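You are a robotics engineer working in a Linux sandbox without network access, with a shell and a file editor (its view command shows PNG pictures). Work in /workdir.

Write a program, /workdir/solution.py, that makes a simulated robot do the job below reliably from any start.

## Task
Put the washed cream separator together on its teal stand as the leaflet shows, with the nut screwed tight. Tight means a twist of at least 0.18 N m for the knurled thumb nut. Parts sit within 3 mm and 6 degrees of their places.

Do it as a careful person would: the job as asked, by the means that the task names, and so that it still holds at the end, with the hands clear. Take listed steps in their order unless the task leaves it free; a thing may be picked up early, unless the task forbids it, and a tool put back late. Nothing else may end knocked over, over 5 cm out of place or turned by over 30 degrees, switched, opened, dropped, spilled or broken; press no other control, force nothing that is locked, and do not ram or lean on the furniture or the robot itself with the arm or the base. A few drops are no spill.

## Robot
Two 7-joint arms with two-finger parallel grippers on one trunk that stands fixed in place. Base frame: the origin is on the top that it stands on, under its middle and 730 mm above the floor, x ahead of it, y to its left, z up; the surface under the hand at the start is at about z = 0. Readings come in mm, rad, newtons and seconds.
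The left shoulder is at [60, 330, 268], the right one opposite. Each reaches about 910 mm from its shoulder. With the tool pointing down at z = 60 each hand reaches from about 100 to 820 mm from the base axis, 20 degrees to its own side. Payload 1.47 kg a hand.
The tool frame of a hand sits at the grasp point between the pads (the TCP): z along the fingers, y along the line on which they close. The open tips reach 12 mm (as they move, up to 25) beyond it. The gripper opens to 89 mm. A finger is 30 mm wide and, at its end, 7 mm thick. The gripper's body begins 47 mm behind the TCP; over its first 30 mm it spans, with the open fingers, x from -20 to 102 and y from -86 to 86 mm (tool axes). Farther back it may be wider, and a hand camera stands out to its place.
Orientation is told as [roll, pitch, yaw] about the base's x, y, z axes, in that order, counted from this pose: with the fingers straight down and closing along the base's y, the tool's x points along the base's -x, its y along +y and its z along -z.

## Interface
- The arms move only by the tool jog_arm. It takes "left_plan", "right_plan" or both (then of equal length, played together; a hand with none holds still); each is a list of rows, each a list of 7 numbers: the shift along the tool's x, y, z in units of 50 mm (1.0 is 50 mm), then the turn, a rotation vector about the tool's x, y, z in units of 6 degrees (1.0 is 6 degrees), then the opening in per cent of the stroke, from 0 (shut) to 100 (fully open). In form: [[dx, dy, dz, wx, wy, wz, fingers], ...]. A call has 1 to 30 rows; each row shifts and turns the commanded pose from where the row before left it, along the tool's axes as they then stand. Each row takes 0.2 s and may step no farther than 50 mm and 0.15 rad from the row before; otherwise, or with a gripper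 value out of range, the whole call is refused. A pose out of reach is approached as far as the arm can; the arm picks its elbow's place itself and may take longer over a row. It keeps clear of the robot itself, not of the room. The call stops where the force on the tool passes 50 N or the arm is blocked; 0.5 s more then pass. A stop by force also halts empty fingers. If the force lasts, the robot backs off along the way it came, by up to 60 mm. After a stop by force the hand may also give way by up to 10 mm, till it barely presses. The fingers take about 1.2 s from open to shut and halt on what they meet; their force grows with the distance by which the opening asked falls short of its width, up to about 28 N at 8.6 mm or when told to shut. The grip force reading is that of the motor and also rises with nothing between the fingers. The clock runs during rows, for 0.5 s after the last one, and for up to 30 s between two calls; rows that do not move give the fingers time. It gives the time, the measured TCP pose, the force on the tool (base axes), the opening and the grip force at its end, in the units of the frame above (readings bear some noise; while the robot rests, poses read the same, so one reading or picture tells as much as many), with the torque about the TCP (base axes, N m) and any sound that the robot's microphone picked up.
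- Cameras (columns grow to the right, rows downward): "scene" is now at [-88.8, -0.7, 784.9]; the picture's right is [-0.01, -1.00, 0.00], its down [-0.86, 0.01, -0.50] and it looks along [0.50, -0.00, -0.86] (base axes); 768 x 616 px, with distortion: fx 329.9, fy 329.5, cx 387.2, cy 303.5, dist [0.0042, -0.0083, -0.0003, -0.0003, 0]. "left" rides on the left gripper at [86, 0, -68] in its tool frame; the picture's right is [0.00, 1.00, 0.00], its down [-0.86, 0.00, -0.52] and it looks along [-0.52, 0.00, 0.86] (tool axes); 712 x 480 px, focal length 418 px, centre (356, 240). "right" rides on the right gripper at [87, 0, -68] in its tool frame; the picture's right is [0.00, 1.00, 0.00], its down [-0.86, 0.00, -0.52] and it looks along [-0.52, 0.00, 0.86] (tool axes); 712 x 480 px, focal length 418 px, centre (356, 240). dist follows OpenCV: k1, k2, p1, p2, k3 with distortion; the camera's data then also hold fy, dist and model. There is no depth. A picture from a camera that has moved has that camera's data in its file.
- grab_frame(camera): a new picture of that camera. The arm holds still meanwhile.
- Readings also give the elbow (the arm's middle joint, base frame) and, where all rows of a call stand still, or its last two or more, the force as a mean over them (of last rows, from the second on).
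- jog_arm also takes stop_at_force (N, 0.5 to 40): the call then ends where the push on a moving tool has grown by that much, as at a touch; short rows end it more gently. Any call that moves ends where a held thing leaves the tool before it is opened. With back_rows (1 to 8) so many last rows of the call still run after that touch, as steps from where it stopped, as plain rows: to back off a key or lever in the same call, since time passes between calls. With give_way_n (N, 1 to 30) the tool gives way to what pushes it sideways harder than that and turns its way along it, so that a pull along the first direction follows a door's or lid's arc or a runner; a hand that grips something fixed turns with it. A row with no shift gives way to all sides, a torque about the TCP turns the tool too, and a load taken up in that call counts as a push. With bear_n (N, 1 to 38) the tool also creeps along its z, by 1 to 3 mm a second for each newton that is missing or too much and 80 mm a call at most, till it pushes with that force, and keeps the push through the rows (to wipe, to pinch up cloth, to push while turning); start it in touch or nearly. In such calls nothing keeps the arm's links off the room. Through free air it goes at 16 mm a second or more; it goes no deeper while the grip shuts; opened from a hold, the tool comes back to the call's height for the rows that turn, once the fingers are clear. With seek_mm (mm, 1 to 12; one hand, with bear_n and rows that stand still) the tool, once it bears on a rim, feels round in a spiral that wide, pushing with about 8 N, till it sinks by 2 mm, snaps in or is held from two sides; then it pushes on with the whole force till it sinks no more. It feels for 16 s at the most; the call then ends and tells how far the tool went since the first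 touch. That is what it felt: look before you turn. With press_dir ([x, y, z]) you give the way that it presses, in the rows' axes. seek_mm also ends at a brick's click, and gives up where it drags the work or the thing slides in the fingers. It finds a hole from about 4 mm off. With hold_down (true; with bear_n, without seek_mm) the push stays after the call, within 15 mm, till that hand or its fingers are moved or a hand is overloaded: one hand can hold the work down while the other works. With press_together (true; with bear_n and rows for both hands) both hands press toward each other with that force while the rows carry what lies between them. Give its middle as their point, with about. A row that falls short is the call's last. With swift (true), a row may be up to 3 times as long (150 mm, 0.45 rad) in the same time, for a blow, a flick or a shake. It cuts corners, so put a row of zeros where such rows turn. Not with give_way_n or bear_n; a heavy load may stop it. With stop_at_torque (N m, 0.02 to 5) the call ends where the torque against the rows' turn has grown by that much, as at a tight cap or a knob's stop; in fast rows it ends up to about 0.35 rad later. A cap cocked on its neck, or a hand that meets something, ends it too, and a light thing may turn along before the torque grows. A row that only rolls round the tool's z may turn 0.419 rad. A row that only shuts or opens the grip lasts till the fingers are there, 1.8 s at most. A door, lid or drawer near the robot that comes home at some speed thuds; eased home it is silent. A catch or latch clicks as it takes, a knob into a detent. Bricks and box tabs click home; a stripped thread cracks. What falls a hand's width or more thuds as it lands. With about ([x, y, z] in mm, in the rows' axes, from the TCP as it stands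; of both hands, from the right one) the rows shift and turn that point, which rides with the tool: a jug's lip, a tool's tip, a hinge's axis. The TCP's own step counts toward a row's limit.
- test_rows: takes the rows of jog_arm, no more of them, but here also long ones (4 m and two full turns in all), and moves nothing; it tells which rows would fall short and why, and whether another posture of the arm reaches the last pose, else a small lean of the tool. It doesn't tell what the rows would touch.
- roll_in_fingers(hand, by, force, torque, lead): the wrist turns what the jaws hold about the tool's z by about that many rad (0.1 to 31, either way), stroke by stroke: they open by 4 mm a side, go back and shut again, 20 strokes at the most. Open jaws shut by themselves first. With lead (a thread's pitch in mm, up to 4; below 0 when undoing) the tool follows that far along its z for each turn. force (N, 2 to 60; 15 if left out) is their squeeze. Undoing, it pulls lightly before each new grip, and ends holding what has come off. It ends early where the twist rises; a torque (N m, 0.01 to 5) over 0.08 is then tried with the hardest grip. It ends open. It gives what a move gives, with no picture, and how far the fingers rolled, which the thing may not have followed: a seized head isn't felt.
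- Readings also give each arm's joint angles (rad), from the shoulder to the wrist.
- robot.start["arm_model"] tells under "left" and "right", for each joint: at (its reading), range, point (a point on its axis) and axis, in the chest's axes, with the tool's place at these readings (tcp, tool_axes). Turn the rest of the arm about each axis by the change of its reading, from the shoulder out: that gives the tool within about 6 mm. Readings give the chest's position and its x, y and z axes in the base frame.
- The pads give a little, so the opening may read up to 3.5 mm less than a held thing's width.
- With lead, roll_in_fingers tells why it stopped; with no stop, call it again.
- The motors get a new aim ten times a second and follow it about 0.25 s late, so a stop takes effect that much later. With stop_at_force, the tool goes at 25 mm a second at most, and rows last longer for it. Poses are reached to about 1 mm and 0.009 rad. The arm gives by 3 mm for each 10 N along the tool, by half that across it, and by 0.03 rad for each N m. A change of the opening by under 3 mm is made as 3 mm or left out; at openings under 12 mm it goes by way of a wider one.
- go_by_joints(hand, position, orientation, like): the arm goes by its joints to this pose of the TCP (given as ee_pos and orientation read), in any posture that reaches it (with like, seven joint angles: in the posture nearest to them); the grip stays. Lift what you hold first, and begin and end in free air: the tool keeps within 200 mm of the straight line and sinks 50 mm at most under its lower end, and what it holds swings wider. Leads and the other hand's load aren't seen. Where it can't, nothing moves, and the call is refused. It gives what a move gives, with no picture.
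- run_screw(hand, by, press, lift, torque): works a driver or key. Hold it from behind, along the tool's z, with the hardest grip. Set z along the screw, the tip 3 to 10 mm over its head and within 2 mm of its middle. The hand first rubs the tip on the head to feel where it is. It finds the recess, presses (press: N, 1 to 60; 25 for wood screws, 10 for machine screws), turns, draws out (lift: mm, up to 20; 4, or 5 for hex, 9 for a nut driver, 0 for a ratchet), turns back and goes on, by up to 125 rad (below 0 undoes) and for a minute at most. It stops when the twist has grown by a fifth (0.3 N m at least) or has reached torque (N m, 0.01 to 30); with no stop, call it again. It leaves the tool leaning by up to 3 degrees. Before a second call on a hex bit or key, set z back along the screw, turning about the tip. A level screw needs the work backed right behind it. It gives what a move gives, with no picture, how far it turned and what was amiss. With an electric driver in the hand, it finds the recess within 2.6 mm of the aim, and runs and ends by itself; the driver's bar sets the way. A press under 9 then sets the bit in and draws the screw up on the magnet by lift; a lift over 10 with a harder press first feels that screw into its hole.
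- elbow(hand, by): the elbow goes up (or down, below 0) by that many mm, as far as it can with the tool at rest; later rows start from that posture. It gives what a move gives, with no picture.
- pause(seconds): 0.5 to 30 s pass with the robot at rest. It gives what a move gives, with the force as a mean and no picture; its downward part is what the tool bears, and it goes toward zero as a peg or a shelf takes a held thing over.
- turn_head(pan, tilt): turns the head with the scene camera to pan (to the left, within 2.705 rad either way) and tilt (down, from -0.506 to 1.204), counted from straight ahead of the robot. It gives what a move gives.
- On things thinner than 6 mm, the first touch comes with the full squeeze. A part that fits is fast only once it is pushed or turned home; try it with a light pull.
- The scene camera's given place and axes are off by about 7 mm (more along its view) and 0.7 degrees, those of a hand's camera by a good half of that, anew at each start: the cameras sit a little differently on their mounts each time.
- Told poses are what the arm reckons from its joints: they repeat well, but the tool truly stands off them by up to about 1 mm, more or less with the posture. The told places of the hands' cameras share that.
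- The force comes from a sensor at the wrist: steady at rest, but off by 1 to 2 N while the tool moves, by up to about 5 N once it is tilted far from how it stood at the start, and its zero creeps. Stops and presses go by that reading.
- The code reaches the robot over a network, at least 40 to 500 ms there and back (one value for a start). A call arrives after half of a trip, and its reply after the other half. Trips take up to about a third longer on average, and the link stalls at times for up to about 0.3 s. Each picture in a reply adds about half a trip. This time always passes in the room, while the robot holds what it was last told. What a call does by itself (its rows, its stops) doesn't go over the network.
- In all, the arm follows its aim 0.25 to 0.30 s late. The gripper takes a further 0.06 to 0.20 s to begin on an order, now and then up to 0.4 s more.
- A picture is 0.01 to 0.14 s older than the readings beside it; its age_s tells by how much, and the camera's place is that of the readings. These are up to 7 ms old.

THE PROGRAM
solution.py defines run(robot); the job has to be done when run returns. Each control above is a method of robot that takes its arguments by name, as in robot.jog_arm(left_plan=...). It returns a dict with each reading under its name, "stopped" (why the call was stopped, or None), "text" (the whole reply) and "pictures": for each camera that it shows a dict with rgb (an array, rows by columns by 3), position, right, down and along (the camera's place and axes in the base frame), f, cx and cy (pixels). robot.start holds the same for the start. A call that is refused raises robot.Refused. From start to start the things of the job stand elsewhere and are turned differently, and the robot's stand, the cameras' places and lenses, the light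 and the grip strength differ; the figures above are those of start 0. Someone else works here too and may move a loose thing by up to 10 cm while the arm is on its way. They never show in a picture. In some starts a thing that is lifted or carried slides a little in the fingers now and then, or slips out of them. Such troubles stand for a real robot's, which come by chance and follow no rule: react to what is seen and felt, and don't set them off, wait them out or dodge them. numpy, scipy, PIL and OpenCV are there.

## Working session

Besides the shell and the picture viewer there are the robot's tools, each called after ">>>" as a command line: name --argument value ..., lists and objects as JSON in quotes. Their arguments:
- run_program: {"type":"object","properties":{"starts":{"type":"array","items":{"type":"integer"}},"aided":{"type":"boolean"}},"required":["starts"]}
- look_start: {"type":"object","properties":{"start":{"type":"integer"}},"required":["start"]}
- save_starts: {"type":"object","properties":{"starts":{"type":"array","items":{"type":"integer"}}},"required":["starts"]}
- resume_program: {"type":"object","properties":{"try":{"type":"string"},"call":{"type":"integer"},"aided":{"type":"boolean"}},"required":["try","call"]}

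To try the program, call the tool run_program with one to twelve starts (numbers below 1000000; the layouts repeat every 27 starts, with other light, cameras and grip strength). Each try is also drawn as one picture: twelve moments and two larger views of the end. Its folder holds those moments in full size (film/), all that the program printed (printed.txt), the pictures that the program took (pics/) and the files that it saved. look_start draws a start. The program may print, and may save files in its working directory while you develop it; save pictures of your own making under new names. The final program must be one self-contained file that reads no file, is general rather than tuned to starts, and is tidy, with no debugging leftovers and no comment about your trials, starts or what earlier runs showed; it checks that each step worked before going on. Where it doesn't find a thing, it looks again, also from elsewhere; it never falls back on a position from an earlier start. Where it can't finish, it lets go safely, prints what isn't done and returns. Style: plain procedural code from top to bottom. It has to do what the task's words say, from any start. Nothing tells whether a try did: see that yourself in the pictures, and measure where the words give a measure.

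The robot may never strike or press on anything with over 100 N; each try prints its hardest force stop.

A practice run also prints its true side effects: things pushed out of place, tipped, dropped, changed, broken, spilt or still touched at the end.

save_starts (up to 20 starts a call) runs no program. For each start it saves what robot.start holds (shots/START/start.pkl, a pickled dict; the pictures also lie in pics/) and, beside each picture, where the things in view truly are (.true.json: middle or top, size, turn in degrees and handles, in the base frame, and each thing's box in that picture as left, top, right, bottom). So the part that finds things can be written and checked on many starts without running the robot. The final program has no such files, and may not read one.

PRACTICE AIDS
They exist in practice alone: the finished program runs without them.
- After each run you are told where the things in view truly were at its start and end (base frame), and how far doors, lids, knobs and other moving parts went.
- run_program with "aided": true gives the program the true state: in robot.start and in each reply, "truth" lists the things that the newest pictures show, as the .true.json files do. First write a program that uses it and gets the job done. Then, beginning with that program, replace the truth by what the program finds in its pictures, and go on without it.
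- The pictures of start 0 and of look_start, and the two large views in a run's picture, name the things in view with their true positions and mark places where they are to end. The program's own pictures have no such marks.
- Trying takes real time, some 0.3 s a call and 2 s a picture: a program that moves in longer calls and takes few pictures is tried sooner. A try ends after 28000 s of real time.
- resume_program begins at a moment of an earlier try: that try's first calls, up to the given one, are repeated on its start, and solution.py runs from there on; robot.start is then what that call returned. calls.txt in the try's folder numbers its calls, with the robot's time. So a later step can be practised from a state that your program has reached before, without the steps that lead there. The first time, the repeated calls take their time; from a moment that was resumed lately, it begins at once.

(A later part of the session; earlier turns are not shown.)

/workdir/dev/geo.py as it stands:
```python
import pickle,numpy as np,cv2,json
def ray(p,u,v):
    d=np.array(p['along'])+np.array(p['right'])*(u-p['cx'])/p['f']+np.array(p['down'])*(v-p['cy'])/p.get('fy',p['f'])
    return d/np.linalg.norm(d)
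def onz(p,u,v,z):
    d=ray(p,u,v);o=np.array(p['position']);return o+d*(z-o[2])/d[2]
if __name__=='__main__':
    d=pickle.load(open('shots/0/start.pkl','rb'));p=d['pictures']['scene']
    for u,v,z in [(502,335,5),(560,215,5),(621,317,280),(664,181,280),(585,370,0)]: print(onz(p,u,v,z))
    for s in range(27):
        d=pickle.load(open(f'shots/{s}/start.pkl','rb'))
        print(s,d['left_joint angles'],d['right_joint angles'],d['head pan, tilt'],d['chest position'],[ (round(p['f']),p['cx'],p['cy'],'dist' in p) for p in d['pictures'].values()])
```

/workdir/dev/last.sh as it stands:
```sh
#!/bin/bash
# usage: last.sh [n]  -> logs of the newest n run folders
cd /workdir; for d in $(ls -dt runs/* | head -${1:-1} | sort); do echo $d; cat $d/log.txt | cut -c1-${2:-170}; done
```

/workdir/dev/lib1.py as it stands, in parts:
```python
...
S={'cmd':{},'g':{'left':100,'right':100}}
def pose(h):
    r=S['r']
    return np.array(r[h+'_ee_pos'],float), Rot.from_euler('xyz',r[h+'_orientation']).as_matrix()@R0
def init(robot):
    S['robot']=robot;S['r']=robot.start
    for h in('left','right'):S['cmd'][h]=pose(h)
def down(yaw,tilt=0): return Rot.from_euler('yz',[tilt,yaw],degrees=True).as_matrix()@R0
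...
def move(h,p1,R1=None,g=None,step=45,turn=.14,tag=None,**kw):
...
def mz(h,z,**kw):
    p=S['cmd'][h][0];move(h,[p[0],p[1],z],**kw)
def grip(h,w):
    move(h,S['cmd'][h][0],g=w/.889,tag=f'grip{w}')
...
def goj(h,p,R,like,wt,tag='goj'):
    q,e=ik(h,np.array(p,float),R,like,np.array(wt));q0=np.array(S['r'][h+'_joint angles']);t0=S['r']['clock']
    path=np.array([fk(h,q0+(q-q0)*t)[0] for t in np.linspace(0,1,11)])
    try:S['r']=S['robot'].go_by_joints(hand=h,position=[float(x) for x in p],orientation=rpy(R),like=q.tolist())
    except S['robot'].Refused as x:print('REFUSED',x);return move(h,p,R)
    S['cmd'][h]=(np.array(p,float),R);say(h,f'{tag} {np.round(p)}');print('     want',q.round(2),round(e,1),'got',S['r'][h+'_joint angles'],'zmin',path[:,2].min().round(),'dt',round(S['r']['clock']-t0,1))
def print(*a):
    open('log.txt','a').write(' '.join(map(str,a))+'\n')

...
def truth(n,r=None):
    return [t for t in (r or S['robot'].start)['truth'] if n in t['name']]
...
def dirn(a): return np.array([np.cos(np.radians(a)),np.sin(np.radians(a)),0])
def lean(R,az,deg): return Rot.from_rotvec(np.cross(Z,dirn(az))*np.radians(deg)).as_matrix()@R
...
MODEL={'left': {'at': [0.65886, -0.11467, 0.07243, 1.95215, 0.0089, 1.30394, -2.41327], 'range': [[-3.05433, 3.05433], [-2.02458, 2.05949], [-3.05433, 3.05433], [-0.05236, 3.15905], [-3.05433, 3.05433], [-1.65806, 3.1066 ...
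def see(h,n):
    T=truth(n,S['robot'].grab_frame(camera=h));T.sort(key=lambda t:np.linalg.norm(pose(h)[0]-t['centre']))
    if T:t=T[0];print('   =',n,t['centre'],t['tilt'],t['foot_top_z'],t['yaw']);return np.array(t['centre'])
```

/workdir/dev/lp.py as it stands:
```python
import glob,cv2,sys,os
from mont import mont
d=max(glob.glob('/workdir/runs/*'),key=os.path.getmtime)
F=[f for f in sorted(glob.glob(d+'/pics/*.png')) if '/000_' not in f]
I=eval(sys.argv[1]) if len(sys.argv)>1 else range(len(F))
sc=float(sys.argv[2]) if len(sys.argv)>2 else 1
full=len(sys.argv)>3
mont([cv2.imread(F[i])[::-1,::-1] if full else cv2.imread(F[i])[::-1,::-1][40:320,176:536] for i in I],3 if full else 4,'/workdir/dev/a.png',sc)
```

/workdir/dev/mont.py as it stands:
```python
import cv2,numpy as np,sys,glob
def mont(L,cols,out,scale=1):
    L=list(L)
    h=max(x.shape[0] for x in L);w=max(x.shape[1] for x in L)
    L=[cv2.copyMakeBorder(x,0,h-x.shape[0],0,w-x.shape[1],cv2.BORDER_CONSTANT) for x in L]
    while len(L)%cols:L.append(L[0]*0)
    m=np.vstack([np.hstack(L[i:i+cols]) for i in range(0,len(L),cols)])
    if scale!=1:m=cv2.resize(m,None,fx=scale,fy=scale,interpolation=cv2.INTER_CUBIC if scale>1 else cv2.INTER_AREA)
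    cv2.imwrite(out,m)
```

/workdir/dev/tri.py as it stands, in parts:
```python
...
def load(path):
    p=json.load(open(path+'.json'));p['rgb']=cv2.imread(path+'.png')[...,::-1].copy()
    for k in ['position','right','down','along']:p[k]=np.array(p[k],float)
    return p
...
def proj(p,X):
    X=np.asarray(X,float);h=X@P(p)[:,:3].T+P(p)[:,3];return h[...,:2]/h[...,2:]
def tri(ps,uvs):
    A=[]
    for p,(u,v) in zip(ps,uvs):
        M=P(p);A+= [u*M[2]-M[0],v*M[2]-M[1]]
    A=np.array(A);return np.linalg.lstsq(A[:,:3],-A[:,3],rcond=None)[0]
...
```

View /workdir/start0/pics/000_scene.png

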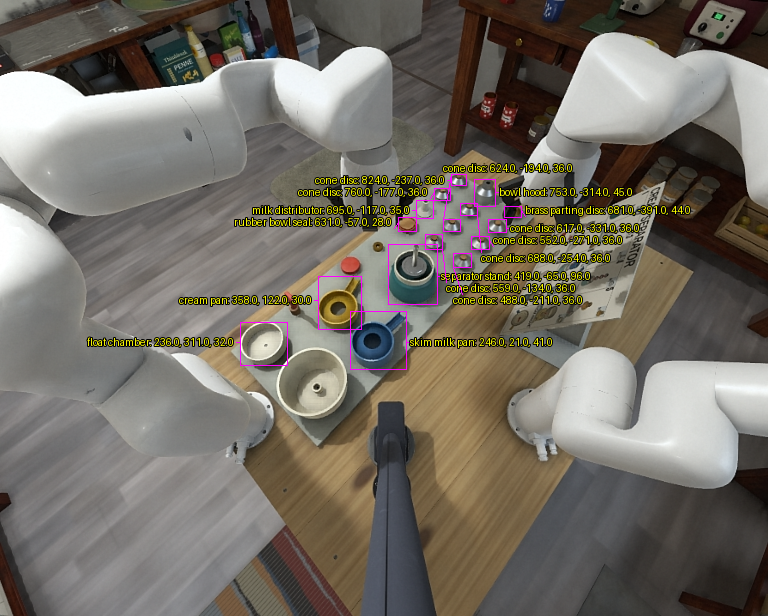

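```bash
cd /workdir; ls runs/004_start0/pics/*.png | head -40; ls runs/027_start0/pics/*.png | head -50; cd dev; python -c "
import cv2
from mont import mont
a=cv2.imread('../runs/004_start0/pics/011_left.png');b=cv2.imread('../runs/004_start0/pics/018_left.png')
mont([a,b],2,'a.png',1.2)
"
```

```text
runs/004_start0/pics/000_left.png
runs/004_start0/pics/000_right.png
runs/004_start0/pics/000_scene.png
runs/004_start0/pics/002_scene.png
runs/004_start0/pics/004_left.png
runs/004_start0/pics/006_left.png
runs/004_start0/pics/009_left.png
runs/004_start0/pics/011_left.png
runs/004_start0/pics/013_left.png
runs/004_start0/pics/016_left.png
runs/004_start0/pics/018_left.png
runs/027_start0/pics/274_right.png
runs/027_start0/pics/278_left.png
runs/027_start0/pics/280_left.png
runs/027_start0/pics/282_left.png
runs/027_start0/pics/283_left.png
runs/027_start0/pics/293_left.png
runs/027_start0/pics/295_left.png
runs/027_start0/pics/297_left.png
runs/027_start0/pics/299_left.png
runs/027_start0/pics/302_left.png
runs/027_start0/pics/311_left.png
runs/027_start0/pics/313_left.png
runs/027_start0/pics/315_left.png
runs/027_start0/pics/317_left.png
runs/027_start0/pics/320_left.png
runs/027_start0/pics/329_left.png
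runs/027_start0/pics/331_left.png
runs/027_start0/pics/333_left.png
runs/027_start0/pics/335_left.png
runs/027_start0/pics/338_left.png
runs/027_start0/pics/346_left.png
runs/027_start0/pics/351_left.png
runs/027_start0/pics/356_left.png
runs/027_start0/pics/359_left.png
runs/027_start0/pics/362_left.png
runs/027_start0/pics/364_left.png
runs/027_start0/pics/369_left.png
```

View /workdir/dev/a.png

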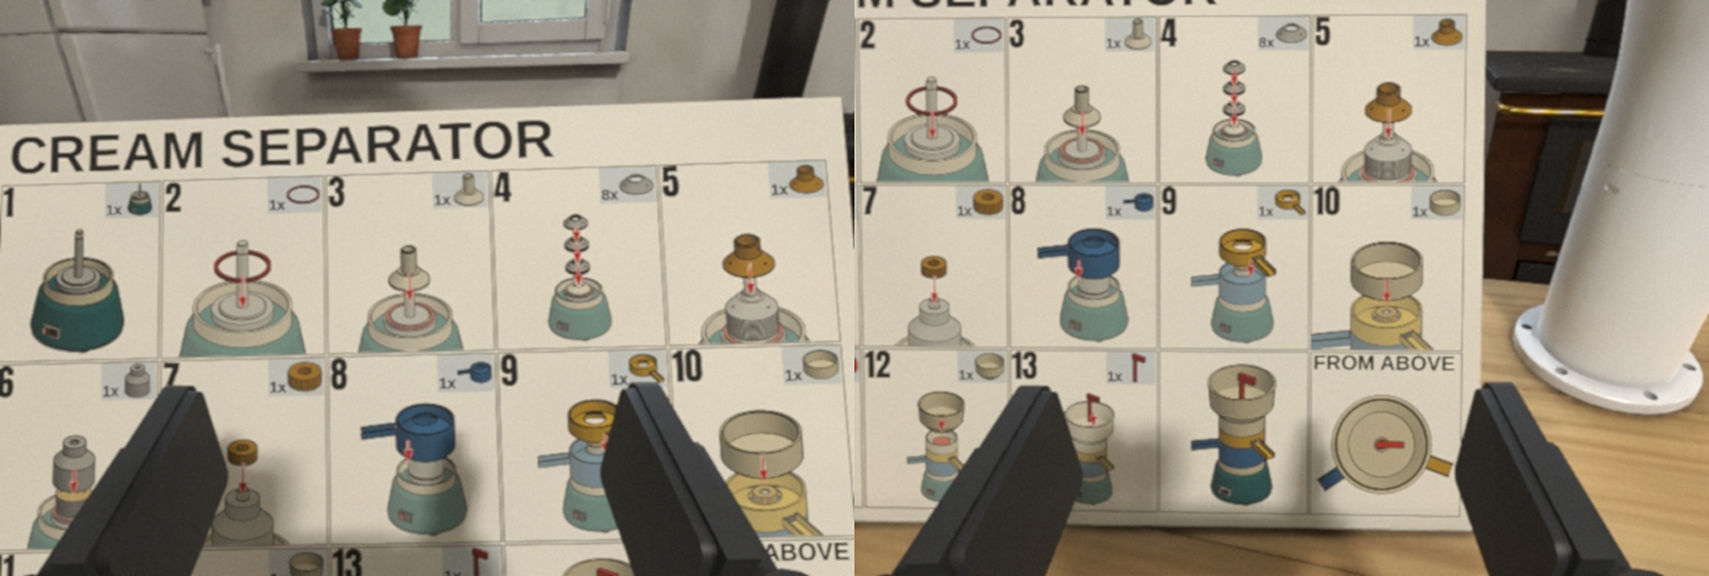

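```bash
cd /workdir/dev; cat > t.py <<'E'
import cv2,numpy as np
from tri import *
a=load('../runs/004_start0/pics/011_left');b=load('../runs/004_start0/pics/018_left')
s=cv2.SIFT_create();ka,da=s.detectAndCompute(a['rgb'],None);kb,db=s.detectAndCompute(b['rgb'],None)
X=[]
for m,n in cv2.BFMatcher().knnMatch(da,db,k=2):
    if m.distance<0.7*n.distance:
        x=tri([a,b],[ka[m.queryIdx].pt,kb[m.trainIdx].pt])
        if np.linalg.norm(proj(a,x)-ka[m.queryIdx].pt)<2 and np.linalg.norm(x-[415,-480,150])<300:X.append(x)
X=np.array(X)
for i in range(5):
    c=X.mean(0);n=np.linalg.svd(X-c)[2][2];e=(X-c)@n;X=X[abs(e)<2.5*e.std()]
from geo import ray
d=ray(b,440,370);o=b['position']+d*((c-b['position'])@n)/(d@n)
u=np.cross([0,0,1],n);u/=np.linalg.norm(u);u*=np.sign(u@b['right']);v=np.cross(n,u);v*=np.sign(v@b['down'])
g=np.arange(-50,50,.125);G=o+g[None,:,None]*u+g[:,None,None]*v
uv=proj(b,G).astype(np.float32)
im=cv2.remap(b['rgb'],uv[...,0],uv[...,1],cv2.INTER_CUBIC)
hsv=cv2.cvtColor(im,cv2.COLOR_RGB2HSV)
f=im.astype(float)
for nm,m in [('blue',f[...,2]>f[...,0]+20),('yel',(f[...,0]>f[...,2]+80)&(f[...,1]>f[...,2]+50)),('red',f[...,0]>f[...,1]+70)]:
    n_,l,st,ce=cv2.connectedComponentsWithStats(m[:700,:780].astype(np.uint8))
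    for i in range(1,n_):
        if st[i,4]>500:print(nm,ce[i],st[i])
gr=cv2.cvtColor(im,cv2.COLOR_RGB2GRAY).astype(np.float32)
P_=[]
for a_ in np.arange(0,360,5):
    r=np.arange(150,260);x=400+r*np.cos(np.radians(a_));y=400+r*np.sin(np.radians(a_))
    j=gr[y.astype(int),x.astype(int)].argmin();P_.append((x[j],y[j]))
P_=np.array(P_,np.float32);rr=np.hypot(*(P_-400).T);P_=P_[abs(rr-np.median(rr))<10];print(cv2.fitEllipse(P_))
cv2.imwrite('a.png',im[...,::-1])
E
python t.py
```

```text
blue [183.88656716 550.41343284] [ 143  513   83   76 3350]
yel [637.01211028 486.92321567] [ 591  455   94   65 3881]
red [426.41332712 399.77632805] [ 376  388  107   24 2146]
((393.235595703125, 400.9206848144531), (382.1543884277344, 383.025390625), 43.71926498413086)
```

View /workdir/dev/a.png

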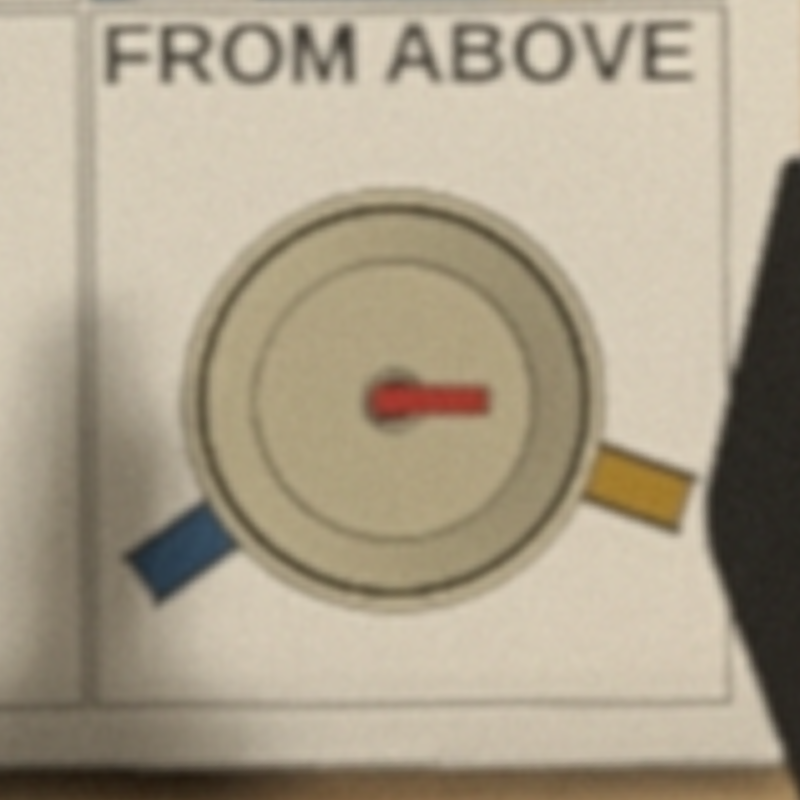

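```bash
cd /workdir/dev; python -c "
import cv2
from mont import mont
L=[cv2.imread('../runs/027_start0/pics/%d_left.png'%i) for i in (278,280,282)]
mont([x[100:380,216:496] for x in L],3,'a.png',2)
"
```

```text
(no output)
```

View /workdir/dev/a.png

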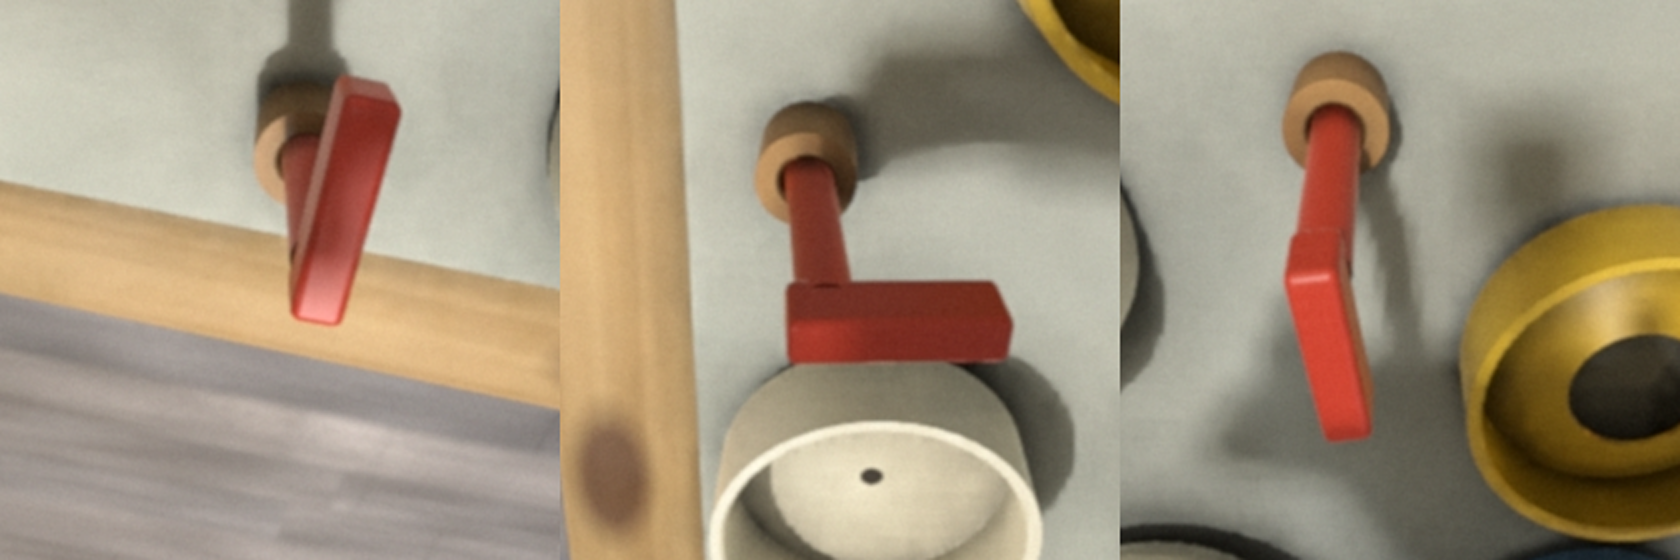

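```bash
cd /workdir/dev; cat > t.py <<'E'
import cv2,numpy as np,pickle
from tri import *
from scipy.spatial.transform import Rotation as Rot
cal=pickle.load(open('cal005.pkl','rb'));print(cal.round(2));cal=cal[:8]
Ps=[load('../runs/027_start0/pics/%d_left'%i) for i in (278,280,282)]
for p in Ps:
    R=Rot.from_matrix(np.array([p['right'],p['down'],p['along']])).as_matrix()
    p['position']=p['position']+cal[:3]@R;R=Rot.from_rotvec(cal[3:6]/100).as_matrix().T@R;p['right'],p['down'],p['along']=R
def T(*a):
    I=[i for i,x in enumerate(a) if x];uv=[((a[i][0]-560*i)/2+216,a[i][1]/2+100) for i in I]
    X=tri([Ps[i] for i in I],uv);print(X.round(1),[np.linalg.norm(proj(Ps[i],X)-u).round(1) for i,u in zip(I,uv)]);return X
A=T((294,320),(788,320),(1339,272));B=T((341,324),(789,361),(1286,275));C=T((350,95),(1013,320),(1373,437));D=T((401,100),(1009,361),(1326,441))
E=T(None,(787,283),(1342,230));F=T((342,75),(995,282),None)
H=T((305,155),(806,177),(1337,127))
print([np.linalg.norm(x).round(1) for x in(A-B,C-D,A-C,B-D,A-E,C-F)])
E
python t.py
```

```text
[ 3.22 -0.14 -0.77 -0.25  0.17  0.6  -0.    0.    0.07  1.87  1.53  0.
 -0.99 -0.41  0.   -0.  ]
[341.  248.3 105.5] [np.float64(2.9), np.float64(1.0), np.float64(2.4)]
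[334.1 254.4 104.5] [np.float64(1.4), np.float64(0.6), np.float64(1.9)]
[313.  218.3 102. ] [np.float64(1.9), np.float64(0.6), np.float64(1.8)]
[305.9 224.  101.4] [np.float64(1.3), np.float64(1.7), np.float64(0.9)]
[342.3 248.6  93. ] [np.float64(0.8), np.float64(0.8)]
[313.3 219.5  88. ] [np.float64(0.0), np.float64(0.0)]
[336.7 250.5  31.8] [np.float64(0.7), np.float64(0.7), np.float64(1.1)]
[np.float64(9.3), np.float64(9.2), np.float64(41.2), np.float64(41.6), np.float64(12.5), np.float64(14.0)]
```

```bash
cd /workdir; cat > dev/e.py <<'E'
def run(robot):
    init(robot);h='left';S['g'][h]=18;S['model']=MODEL
    s=np.array([418.9,-65.1,0.]);W=[.01,.01,1,.01,.01,.01,.01]
    L=[-.7,0,0,2,0,1,0]
    for n,c,top,y0,y1,dz in [('chamber',[236,311,0],52,255,255,166)]:
        R=down(y0);p=np.array(c)+R[:,1]*47.7
        goj(h,p+Z*260,R,L,W);grip(h,18);mz(h,top+35);mz(h,top+25-14,step=3,stop_at_force=3,tag='in');
        zg=pose(h)[0][2];grip(h,0);mz(h,zg+30,step=8);mz(h,zg+215,tag='up');see(h,n)
        R=down(y1);move(h,s+R[:,1]*47.7+Z*(zg+215),R,step=30);mz(h,zg+dz+20,step=5,stop_at_force=4);see(h,n);mz(h,zg+dz-8,step=3,stop_at_force=5,tag='down');print('dz',pose(h)[0][2]-zg)
        grip(h,16);mz(h,300);see(h,n)
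    n='milk float';c=np.array([480,110.5,0]);goj(h,c+Z*300,down(137),L,W);grip(h,72);mz(h,60);mz(h,40,step=4,stop_at_force=3);grip(h,0);mz(h,270);move(h,s+Z*270);see(h,n);mz(h,200,step=4,stop_at_force=3,tag='down');grip(h,61);mz(h,300);see(h,n)
    n='milk tank';c=np.array([124.1,168.7,0]);move(h,c+Z*280,down(170));grip(h,40);mz(h,140,tag='above');mz(h,54,step=4,stop_at_force=3,tag='in');print(S['r']['left_joint angles']);grip(h,0);mz(h,80,step=6);mz(h,300,tag='up')
    move(h,s+Z*300,step=30);see(h,n);mz(h,240,step=3,stop_at_force=5,tag='down');grip(h,36);mz(h,380);see(h,n)
    n='stopper';R=lean(down(227),227,5);top=np.array([333.4,246.9,104.5]);p=top-R[:,2]*15-R[:,0]*12
    move(h,[p[0],p[1],380],R);grip(h,25);move(h,p-R[:,2]*40);see(h,n);move(h,p,step=4,stop_at_force=3);grip(h,0);see(h,n);move(h,p-R[:,2]*40,step=6);R=down(227);move(h,[p[0],p[1],430],R);see(h,n)
    R=down(137);move(h,s-R[:,0]*12+Z*430,R);see(h,n);mz(h,360);see(h,n);mz(h,315,step=2,stop_at_force=3,tag='down');see(h,n);grip(h,20);mz(h,400);see(h,n)
E
cat dev/lib1.py dev/e.py > solution.py
```

```text
(no output)
```

>>> resume_program --try "027_start0" --call 273 --aided true

```text
start 0: the program ran to its end; ended at 704 s after 59 calls; force stops 0; side effects: none; picture: runs/028_start0/film.png
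truly, at the start (base frame, mm): separator stand middle [419.0, -65.0, 96.0], turned 137.0 degrees; rubber bowl seal middle [631.0, -57.0, 28.0], turned 137.0 degrees; milk distributor middle [695.0, -117.0, 35.0], turned 137.0 degrees; cone disc middle [760.0, -177.0, 36.0], turned 137.0 degrees; cone disc middle [824.0, -237.0, 36.0], turned 137.0 degrees; cone disc middle [559.0, -134.0, 36.0], turned 137.0 degrees; cone disc middle [624.0, -194.0, 36.0], turned 137.0 degrees; cone disc middle [688.0, -254.0, 36.0], turned 137.0 degrees; cone disc middle [488.0, -211.0, 36.0], turned 137.0 degrees; cone disc middle [552.0, -271.0, 36.0], turned 137.0 degrees; cone disc middle [617.0, -331.0, 36.0], turned 137.0 degrees; brass parting disc middle [681.0, -391.0, 44.0], turned 137.0 degrees; bowl hood middle [753.0, -314.0, 45.0], turned 137.0 degrees; skim milk pan middle [246.0, 21.0, 41.0], turned -43.0 degrees; cream pan middle [358.0, 122.0, 30.0], turned -23.0 degrees; float chamber middle [236.0, 311.0, 32.0], turned 137.0 degrees
truly, at the end (base frame, mm): separator stand middle [419.0, -65.0, 96.0], turned 137.0 degrees; skim milk pan middle [449.0, -69.0, 125.0], turned -8.0 degrees; cream pan middle [405.0, -38.0, 166.0], turned 117.0 degrees; float chamber middle [418.0, -64.0, 198.0], turned 139.0 degrees; milk tank middle [418.0, -64.0, 253.0], turned 137.0 degrees; tank stopper middle [406.0, -52.0, 267.0], turned 138.0 degrees; separator leaflet middle [385.0, -478.0, 133.0], turned 147.0 degrees; separator board middle [450.0, -32.0, 24.0], turned 137.0 degrees
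```

```bash
cd /workdir; dev/last.sh 1 200; cd dev; python lp.py "[1,2,3,4,5,6,7,8,9,10,11,12,13,14]" 0.6 full
```

```text
runs/028_start0
goj [282. 299. 260.] [283.0, 298.6, 260.7] [-0.1, 0.3, -104.9] F [0.0, -0.2, 0.3] w 16.0 0.0
     want [ 0.14 -0.92  0.    2.66  0.    1.41  1.45] 0.0 got [0.145, -0.918, 0.0, 2.655, -0.005, 1.407, 1.456] zmin 260.0 dt 3.5
grip18 [283.0, 298.6, 260.5] [-0.1, 0.0, -104.9] F [0.3, -0.3, 0.5] w 18.9 0.1
in [282.5, 298.2, 63.5] [-0.1, 0.0, -104.9] F [0.5, -0.2, 0.2] w 18.9 0.0
grip0 [282.4, 298.1, 63.5] [-0.1, 0.0, -104.9] F [0.4, -0.6, 0.4] w 6.0 27.5
up [282.2, 298.2, 277.8] [-0.2, 0.0, -104.9] F [0.0, 0.0, -0.8] w 6.0 26.8
   = chamber [236.0, 310.0, 247.0] 0 [227.0, 267.0] 138.0
   = chamber [419.0, -67.0, 219.0] 0 [198.0, 239.0] 138.0
down [465.4, -78.7, 229.4] [-0.1, -0.1, -104.9] F [0.4, -0.1, 1.1] w 6.0 27.4 stopped in row 10 (left hand): TOUCH
dz 165.9
grip16 [465.3, -77.8, 229.5] [-0.1, 0.0, -104.9] F [0.3, -0.1, 0.4] w 16.0 0.0
   = chamber [419.0, -67.0, 198.0] 0 [178.0, 218.0] 138.0
goj [480. 110. 300.] [479.8, 110.7, 299.7] [-0.1, 0.1, 137.2] F [0.1, -0.4, 0.1] w 16.0 0.1
     want [ 0.48 -0.02  0.    1.85  0.    1.31 -0.27] 0.0 got [0.36, -0.021, 0.12, 1.859, 0.002, 1.302, -0.265] zmin 298.0 dt 4.3
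grip72 [479.9, 110.4, 299.7] [-0.1, 0.1, 137.1] F [0.5, -0.4, -0.3] w 72.0 0.1
grip0 [479.6, 110.6, 40.4] [-0.1, 0.1, 137.1] F [0.6, -0.3, 0.4] w 56.0 27.6
   = milk float [419.0, -65.0, 249.0] 0 [241.0, 257.0] 137.0
down [419.3, -65.5, 215.4] [-0.1, 0.1, 137.1] F [0.4, 0.1, 1.2] w 56.0 27.3 stopped in row 16 (left hand): TOUCH
grip61 [419.2, -65.5, 215.4] [-0.1, 0.1, 137.1] F [0.3, -0.1, 0.5] w 60.5 0.0
   = milk float [420.0, -65.0, 195.0] 0 [187.0, 203.0] 137.0
grip40 [124.0, 168.2, 279.8] [0.0, -0.2, 170.0] F [0.4, -0.1, 0.2] w 39.6 0.0
above [124.6, 169.5, 140.1] [-0.1, -0.2, 170.0] F [0.4, 0.2, 0.2] w 39.6 0.0
in [123.7, 168.4, 54.4] [0.0, -0.2, 170.0] F [0.3, 0.1, 0.4] w 39.6 0.1
[1.934, -1.527, -1.281, 3.159, -1.278, 1.52, 1.775]
grip0 [123.9, 168.4, 54.5] [0.0, -0.2, 170.1] F [0.5, 0.2, 0.5] w 21.6 28.3
up [123.4, 168.6, 300.3] [-0.1, 0.0, 170.0] F [0.2, -0.1, -0.7] w 21.6 27.6
   = milk tank [419.0, -66.0, 298.0] 0 [257.0, 339.0] 137.0
down [419.1, -65.8, 255.0] [-0.1, 0.1, 170.0] F [-0.1, 0.0, 0.4] w 21.6 27.7 stopped in row 18 (left hand): TOUCH
grip36 [419.1, -65.8, 255.0] [-0.1, 0.1, 170.0] F [0.2, 0.2, 0.2] w 36.0 0.1
   = milk tank [419.0, -66.0, 253.0] 0 [212.0, 293.0] 137.0
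grip25 [324.3, 237.3, 380.2] [0.0, 5.1, -133.0] F [0.3, -0.1, 0.3] w 24.8 0.0
   = stopper [326.0, 239.0, 58.0] 5 [10.0, 107.0] -133.0
grip0 [325.5, 236.9, 118.9] [0.0, 5.1, -133.0] F [0.4, -0.1, 0.2] w 10.0 28.1
   = stopper [327.0, 239.0, 58.0] 4 [10.0, 107.0] -133.0
   = stopper [322.0, 235.0, 369.0] 1 [322.0, 417.0] -133.0
   = stopper [409.0, -55.0, 369.0] 1 [322.0, 416.0] 137.0
   = stopper [408.0, -55.0, 299.0] 1 [252.0, 346.0] 137.0
down [410.9, -58.0, 344.1] [0.0, 0.0, 137.0] F [0.5, -0.2, 0.1] w 10.0 28.0 stopped in row 10 (left hand): TOUCH
   = stopper [409.0, -56.0, 284.0] 1 [237.0, 331.0] 137.0
grip20 [411.1, -56.8, 344.6] [0.0, 0.0, 137.1] F [0.7, -0.2, 0.0] w 20.0 0.1
   = stopper [406.0, -52.0, 267.0] 6 [218.0, 316.0] 138.0
```

View /workdir/dev/a.png

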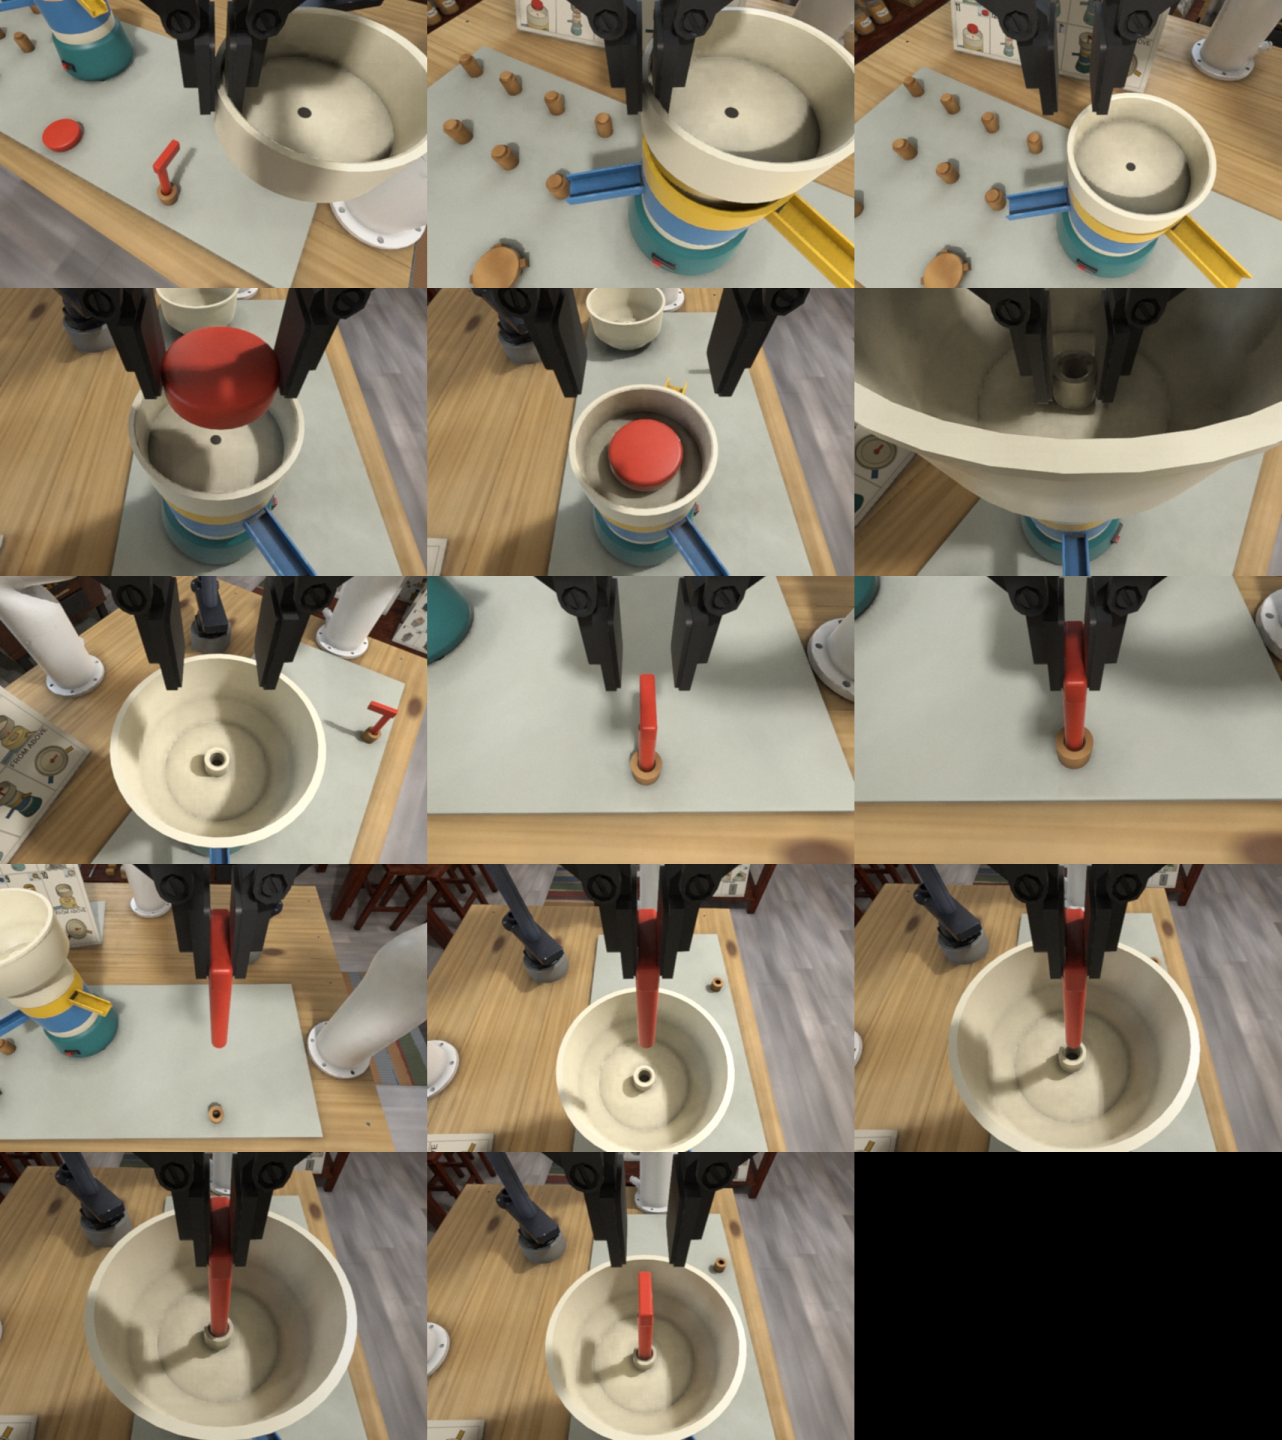

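```bash
cd /workdir
tail -62 runs/028_start0/calls.txt | awk '{printf "%s:%s ",$1,substr($4,1,4)}'; cat > dev/e.py <<'E'
def run(robot):
    init(robot);h='left';S['g'][h]=20/.889;S['model']=MODEL
    n='stopper';s=np.array([418.3,-64.4,0.])
    for off in (0,1,2,1.5):
        t=truth(n,robot.grab_frame(camera=h))[0];R=lean(down(t['yaw']),t['yaw'],t['tilt']);p=np.array(t['centre'])-R[:,2]*62+R[:,0]*3
        move(h,p-R[:,2]*30,R);move(h,p,step=4,stop_at_force=3);grip(h,0);move(h,p-R[:,2]*35,step=5)
        R=down(137);move(h,s-R[:,0]*(12+off)+Z*360,R);see(h,n);mz(h,315,step=2,stop_at_force=3 if off else 8,tag='down');see(h,n);grip(h,20);mz(h,400);see(h,n);see(h,'milk tank')
    grip(h,88);move(h,s+Z*360+dirn(47)*25,down(47));see(h,n)
    move(h,s+Z*380+dirn(47)*80,down(47));see(h,n)
E
cat dev/lib1.py dev/e.py > solution.py; python - <<'E'
import json,glob
for s in range(27):
    T=json.load(open(glob.glob(f'/workdir/shots/{s}/pics/*scene.true.json')[0]))
    T=T if isinstance(T,list) else T['things']
    print(s,[(t['centre'],t['yaw']) for t in T if 'stand' in t['name']],end='; ')
E
```

```text
271:jog_ 272:jog_ 273:grab 274:go_b 275:jog_ 276:jog_ 277:jog_ 278:jog_ 279:jog_ 280:jog_ 281:grab 282:jog_ 283:jog_ 284:grab 285:jog_ 286:jog_ 287:jog_ 288:grab 289:go_b 290:jog_ 291:jog_ 292:jog_ 293:jog_ 294:jog_ 295:jog_ 296:grab 297:jog_ 298:jog_ 299:jog_ 300:grab 301:jog_ 302:jog_ 303:jog_ 304:jog_ 305:jog_ 306:jog_ 307:jog_ 308:jog_ 309:grab 310:jog_ 311:jog_ 312:jog_ 313:grab 314:jog_ 315:jog_ 316:jog_ 317:grab 318:jog_ 319:jog_ 320:grab 321:jog_ 322:jog_ 323:grab 324:jog_ 325:grab 326:jog_ 327:grab 328:jog_ 329:grab 330:jog_ 331:jog_ 332:grab 0 [([419.0, -65.0, 96.0], 137.0)]; 1 [([424.0, -71.0, 96.0], 135.0)]; 2 [([440.0, -87.0, 96.0], 132.0)]; 3 [([453.0, -80.0, 96.0],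 135.0)]; 4 [([432.0, -62.0, 96.0], 137.0)]; 5 [([431.0, -61.0, 96.0], 135.0)]; 6 [([456.0, -94.0, 96.0], 134.0)]; 7 [([424.0, -72.0, 96.0], 133.0)]; 8 [([419.0, -61.0, 96.0], 134.0)]; 9 [([444.0, -75.0, 96.0], 136.0)]; 10 [([428.0, -51.0, 96.0], 135.0)]; 11 [([456.0, -80.0, 96.0], 135.0)]; 12 [([452.0, -91.0, 96.0], 135.0)]; 13 [([425.0, -69.0, 96.0], 133.0)]; 14 [([459.0, -94.0, 96.0], 136.0)]; 15 [([466.0, -107.0, 96.0], 136.0)]; 16 [([457.0, -101.0, 96.0], 134.0)]; 17 [([464.0, -94.0, 96.0], 136.0)]; 18 [([460.0, -99.0, 96.0], 136.0)]; 19 [([429.0, -73.0, 96.0], 135.0)]; 20 [([432.0, -80.0, 96.0], 137.0)]; 21 [([439.0, -72.0, 96.0], 134.0)]; 22 [([457.0, -89.0, 96.0], 134.0)]; 23 [([447.0, -95.0, 96.0], 134.0)]; 24 [([443.0, -59.0, 96.0], 135.0)]; 25 [([425.0, -73.0, 96.0], 136.0)]; 26 [([434.0, -61.0, 96.0], 134.0)]; 
```

>>> resume_program --try "028_start0" --call 332 --aided true

```text
start 0: the program ran to its end; ended at 783 s after 57 calls; force stops 0; side effects: none; picture: runs/029_start0/film.png
truly, at the start (base frame, mm): separator stand middle [419.0, -65.0, 96.0], turned 137.0 degrees; rubber bowl seal middle [631.0, -57.0, 28.0], turned 137.0 degrees; milk distributor middle [695.0, -117.0, 35.0], turned 137.0 degrees; cone disc middle [760.0, -177.0, 36.0], turned 137.0 degrees; cone disc middle [824.0, -237.0, 36.0], turned 137.0 degrees; cone disc middle [559.0, -134.0, 36.0], turned 137.0 degrees; cone disc middle [624.0, -194.0, 36.0], turned 137.0 degrees; cone disc middle [688.0, -254.0, 36.0], turned 137.0 degrees; cone disc middle [488.0, -211.0, 36.0], turned 137.0 degrees; cone disc middle [552.0, -271.0, 36.0], turned 137.0 degrees; cone disc middle [617.0, -331.0, 36.0], turned 137.0 degrees; brass parting disc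 middle [681.0, -391.0, 44.0], turned 137.0 degrees; bowl hood middle [753.0, -314.0, 45.0], turned 137.0 degrees; skim milk pan middle [246.0, 21.0, 41.0], turned -43.0 degrees; cream pan middle [358.0, 122.0, 30.0], turned -23.0 degrees; float chamber middle [236.0, 311.0, 32.0], turned 137.0 degrees
truly, at the end (base frame, mm): separator stand middle [419.0, -65.0, 96.0], turned 137.0 degrees; skim milk pan middle [449.0, -69.0, 125.0], turned -8.0 degrees; cream pan middle [404.0, -37.0, 166.0], turned 117.0 degrees; float chamber middle [417.0, -63.0, 198.0], turned 138.0 degrees; milk tank middle [416.0, -62.0, 253.0], turned 138.0 degrees; tank stopper middle [404.0, -50.0, 267.0], turned 138.0 degrees; separator leaflet middle [385.0, -478.0, 133.0], turned 147.0 degrees; separator board middle [450.0, -32.0, 24.0], turned 137.0 degrees
```

```bash
cd /workdir; dev/last.sh 1 130 | grep -v ^grip; cd dev; python lp.py "[-2,-1]" 2
```

```text
runs/029_start0
   = stopper [407.0, -55.0, 298.0] 1 [251.0, 345.0] 137.0
down [409.4, -56.6, 329.5] [0.0, 0.0, 137.1] F [0.4, 0.0, 0.8] w 10.0 27.9 stopped in row 19 (left hand): TOUCH
   = stopper [407.0, -54.0, 268.0] 1 [221.0, 315.0] 137.0
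   = stopper [404.0, -53.0, 267.0] 6 [218.0, 316.0] 138.0
   = milk tank [417.0, -63.0, 253.0] 0 [212.0, 293.0] 137.0
   = stopper [408.0, -53.0, 298.0] 1 [251.0, 345.0] 137.0
down [409.1, -56.1, 329.9] [-0.2, -0.1, 136.8] F [0.4, 0.0, 0.5] w 10.0 27.7 stopped in row 17 (left hand): TOUCH
   = stopper [408.0, -53.0, 268.0] 1 [221.0, 315.0] 137.0
   = stopper [405.0, -50.0, 267.0] 6 [218.0, 316.0] 136.0
   = milk tank [417.0, -62.0, 253.0] 0 [212.0, 293.0] 138.0
   = stopper [406.0, -53.0, 297.0] 1 [250.0, 344.0] 137.0
down [408.5, -55.4, 329.7] [-0.1, 0.2, 137.1] F [0.4, -0.2, 0.6] w 10.0 27.6 stopped in row 18 (left hand): TOUCH
   = stopper [407.0, -53.0, 268.0] 0 [221.0, 315.0] 137.0
   = stopper [404.0, -50.0, 267.0] 6 [218.0, 316.0] 138.0
   = milk tank [416.0, -62.0, 253.0] 0 [212.0, 293.0] 138.0
   = stopper [406.0, -53.0, 298.0] 1 [251.0, 345.0] 137.0
down [408.5, -55.3, 329.7] [0.0, 0.0, 137.1] F [0.5, 0.0, 0.9] w 10.0 28.7 stopped in row 18 (left hand): TOUCH
   = stopper [406.0, -53.0, 268.0] 0 [221.0, 315.0] 137.0
   = stopper [404.0, -50.0, 267.0] 6 [218.0, 316.0] 138.0
   = milk tank [416.0, -62.0, 253.0] 0 [212.0, 293.0] 138.0
   = stopper [404.0, -50.0, 267.0] 6 [218.0, 316.0] 138.0
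   = stopper [404.0, -50.0, 267.0] 6 [218.0, 316.0] 138.0
```

View /workdir/dev/a.png

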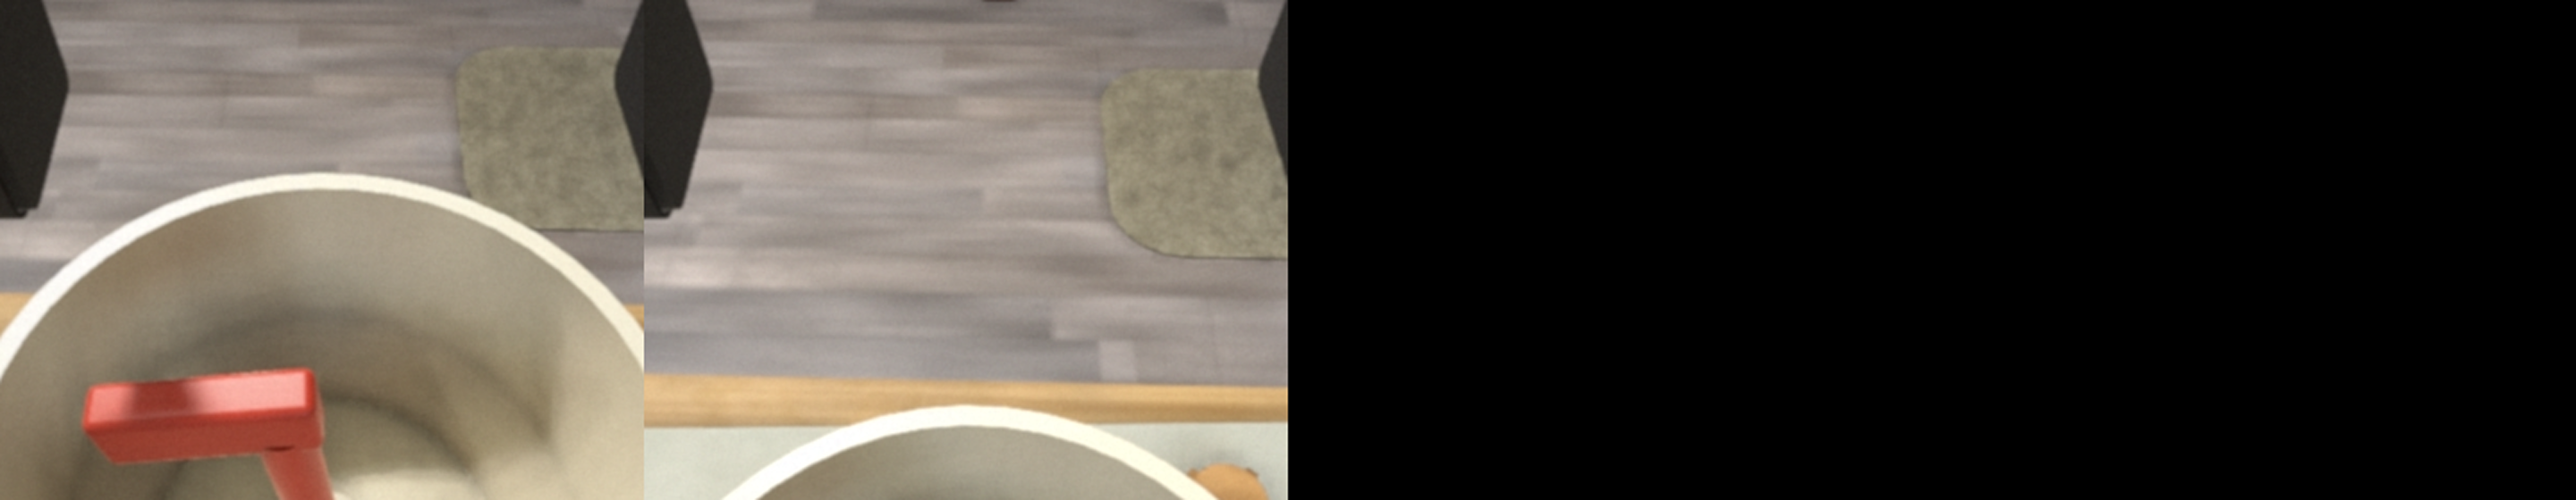

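```bash
cd /workdir; tail -16 runs/029_start0/calls.txt | awk '{printf "%s:%s ",$1,substr($4,1,4)}'; cat > dev/e.py <<'E'
def run(robot):
    init(robot);h='left';S['g'][h]=0;S['model']=MODEL
    n='stopper';p,R=pose(h);see(h,n);see(h,'milk tank')
    move(h,p+Z*1.5);move(h,p+Z*1.5+dirn(137)*2.5,step=.5);move(h,p+dirn(137)*2.5);see(h,n);see(h,'milk tank');grip(h,20);see(h,n);mz(h,400);see(h,n);robot.pause(seconds=30);see(h,n);robot.pause(seconds=30);see(h,n);see(h,'milk tank')
E
cat dev/lib1.py dev/e.py > solution.py
```

```text
374:jog_ 375:jog_ 376:jog_ 377:jog_ 378:grab 379:jog_ 380:grab 381:jog_ 382:jog_ 383:grab 384:grab 385:jog_ 386:jog_ 387:grab 388:jog_ 389:grab 
```

>>> resume_program --try "029_start0" --call 380 --aided true

```text
start 0: the program ran to its end; ended at 844 s after 16 calls; force stops 0; side effects: none; picture: runs/030_start0/film.png
truly, at the start (base frame, mm): separator stand middle [419.0, -65.0, 96.0], turned 137.0 degrees; rubber bowl seal middle [631.0, -57.0, 28.0], turned 137.0 degrees; milk distributor middle [695.0, -117.0, 35.0], turned 137.0 degrees; cone disc middle [760.0, -177.0, 36.0], turned 137.0 degrees; cone disc middle [824.0, -237.0, 36.0], turned 137.0 degrees; cone disc middle [559.0, -134.0, 36.0], turned 137.0 degrees; cone disc middle [624.0, -194.0, 36.0], turned 137.0 degrees; cone disc middle [688.0, -254.0, 36.0], turned 137.0 degrees; cone disc middle [488.0, -211.0, 36.0], turned 137.0 degrees; cone disc middle [552.0, -271.0, 36.0], turned 137.0 degrees; cone disc middle [617.0, -331.0, 36.0], turned 137.0 degrees; brass parting disc middle [681.0, -391.0, 44.0], turned 137.0 degrees; bowl hood middle [753.0, -314.0, 45.0], turned 137.0 degrees; skim milk pan middle [246.0, 21.0, 41.0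], turned -43.0 degrees; cream pan middle [358.0, 122.0, 30.0], turned -23.0 degrees; float chamber middle [236.0, 311.0, 32.0], turned 137.0 degrees
truly, at the end (base frame, mm): separator stand middle [419.0, -65.0, 96.0], turned 137.0 degrees; skim milk pan middle [448.0, -69.0, 125.0], turned -8.0 degrees; cream pan middle [404.0, -37.0, 166.0], turned 117.0 degrees; float chamber middle [417.0, -63.0, 198.0], turned 138.0 degrees; milk tank middle [415.0, -62.0, 253.0], turned 137.0 degrees; tank stopper middle [405.0, -52.0, 268.0], turned 137.0 degrees; separator leaflet middle [385.0, -478.0, 133.0], turned 147.0 degrees; separator board middle [450.0, -32.0, 24.0], turned 137.0 degrees
```

```bash
cd /workdir; dev/last.sh 1 130
```

```text
runs/030_start0
   = stopper [406.0, -53.0, 268.0] 0 [221.0, 315.0] 137.0
   = milk tank [416.0, -62.0, 253.0] 0 [212.0, 293.0] 138.0
   = stopper [405.0, -52.0, 269.0] 1 [221.0, 316.0] 137.0
   = milk tank [415.0, -62.0, 253.0] 0 [212.0, 293.0] 137.0
grip20 [407.3, -54.2, 329.1] [-0.1, 0.1, 137.2] F [0.6, -0.1, 0.1] w 20.0 0.1
   = stopper [405.0, -52.0, 268.0] 2 [220.0, 315.0] 137.0
   = stopper [405.0, -52.0, 268.0] 2 [220.0, 315.0] 137.0
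   = stopper [405.0, -52.0, 268.0] 2 [220.0, 315.0] 137.0
   = stopper [405.0, -52.0, 268.0] 2 [220.0, 315.0] 137.0
   = milk tank [415.0, -62.0, 253.0] 0 [212.0, 293.0] 137.0
```

```bash
cd /workdir
cat > dev/e.py <<'E'
def run(robot):
    init(robot);h='left';S['g'][h]=70;S['model']=MODEL;s=np.array([418.9,-65.1,0.])
    n='milk tank';c=np.array([124.1,168.7,0]);R=down(202);p=c+R[:,1]*71.5
    move(h,p+Z*280,R);see(h,n)
    for d in (8,14,24):
        grip(h,22);mz(h,140);mz(h,93.5+25-d,step=4,stop_at_force=3,tag='in');grip(h,0);see(h,n);mz(h,160,step=6);see(h,n);move(h,p+Z*160+[100,0,0],step=30);move(h,p+Z*160,step=30);see(h,n);mz(h,90,step=3,stop_at_force=3);grip(h,22);see(h,n)
E
cat dev/lib1.py dev/e.py > solution.py
```

```text
(no output)
```

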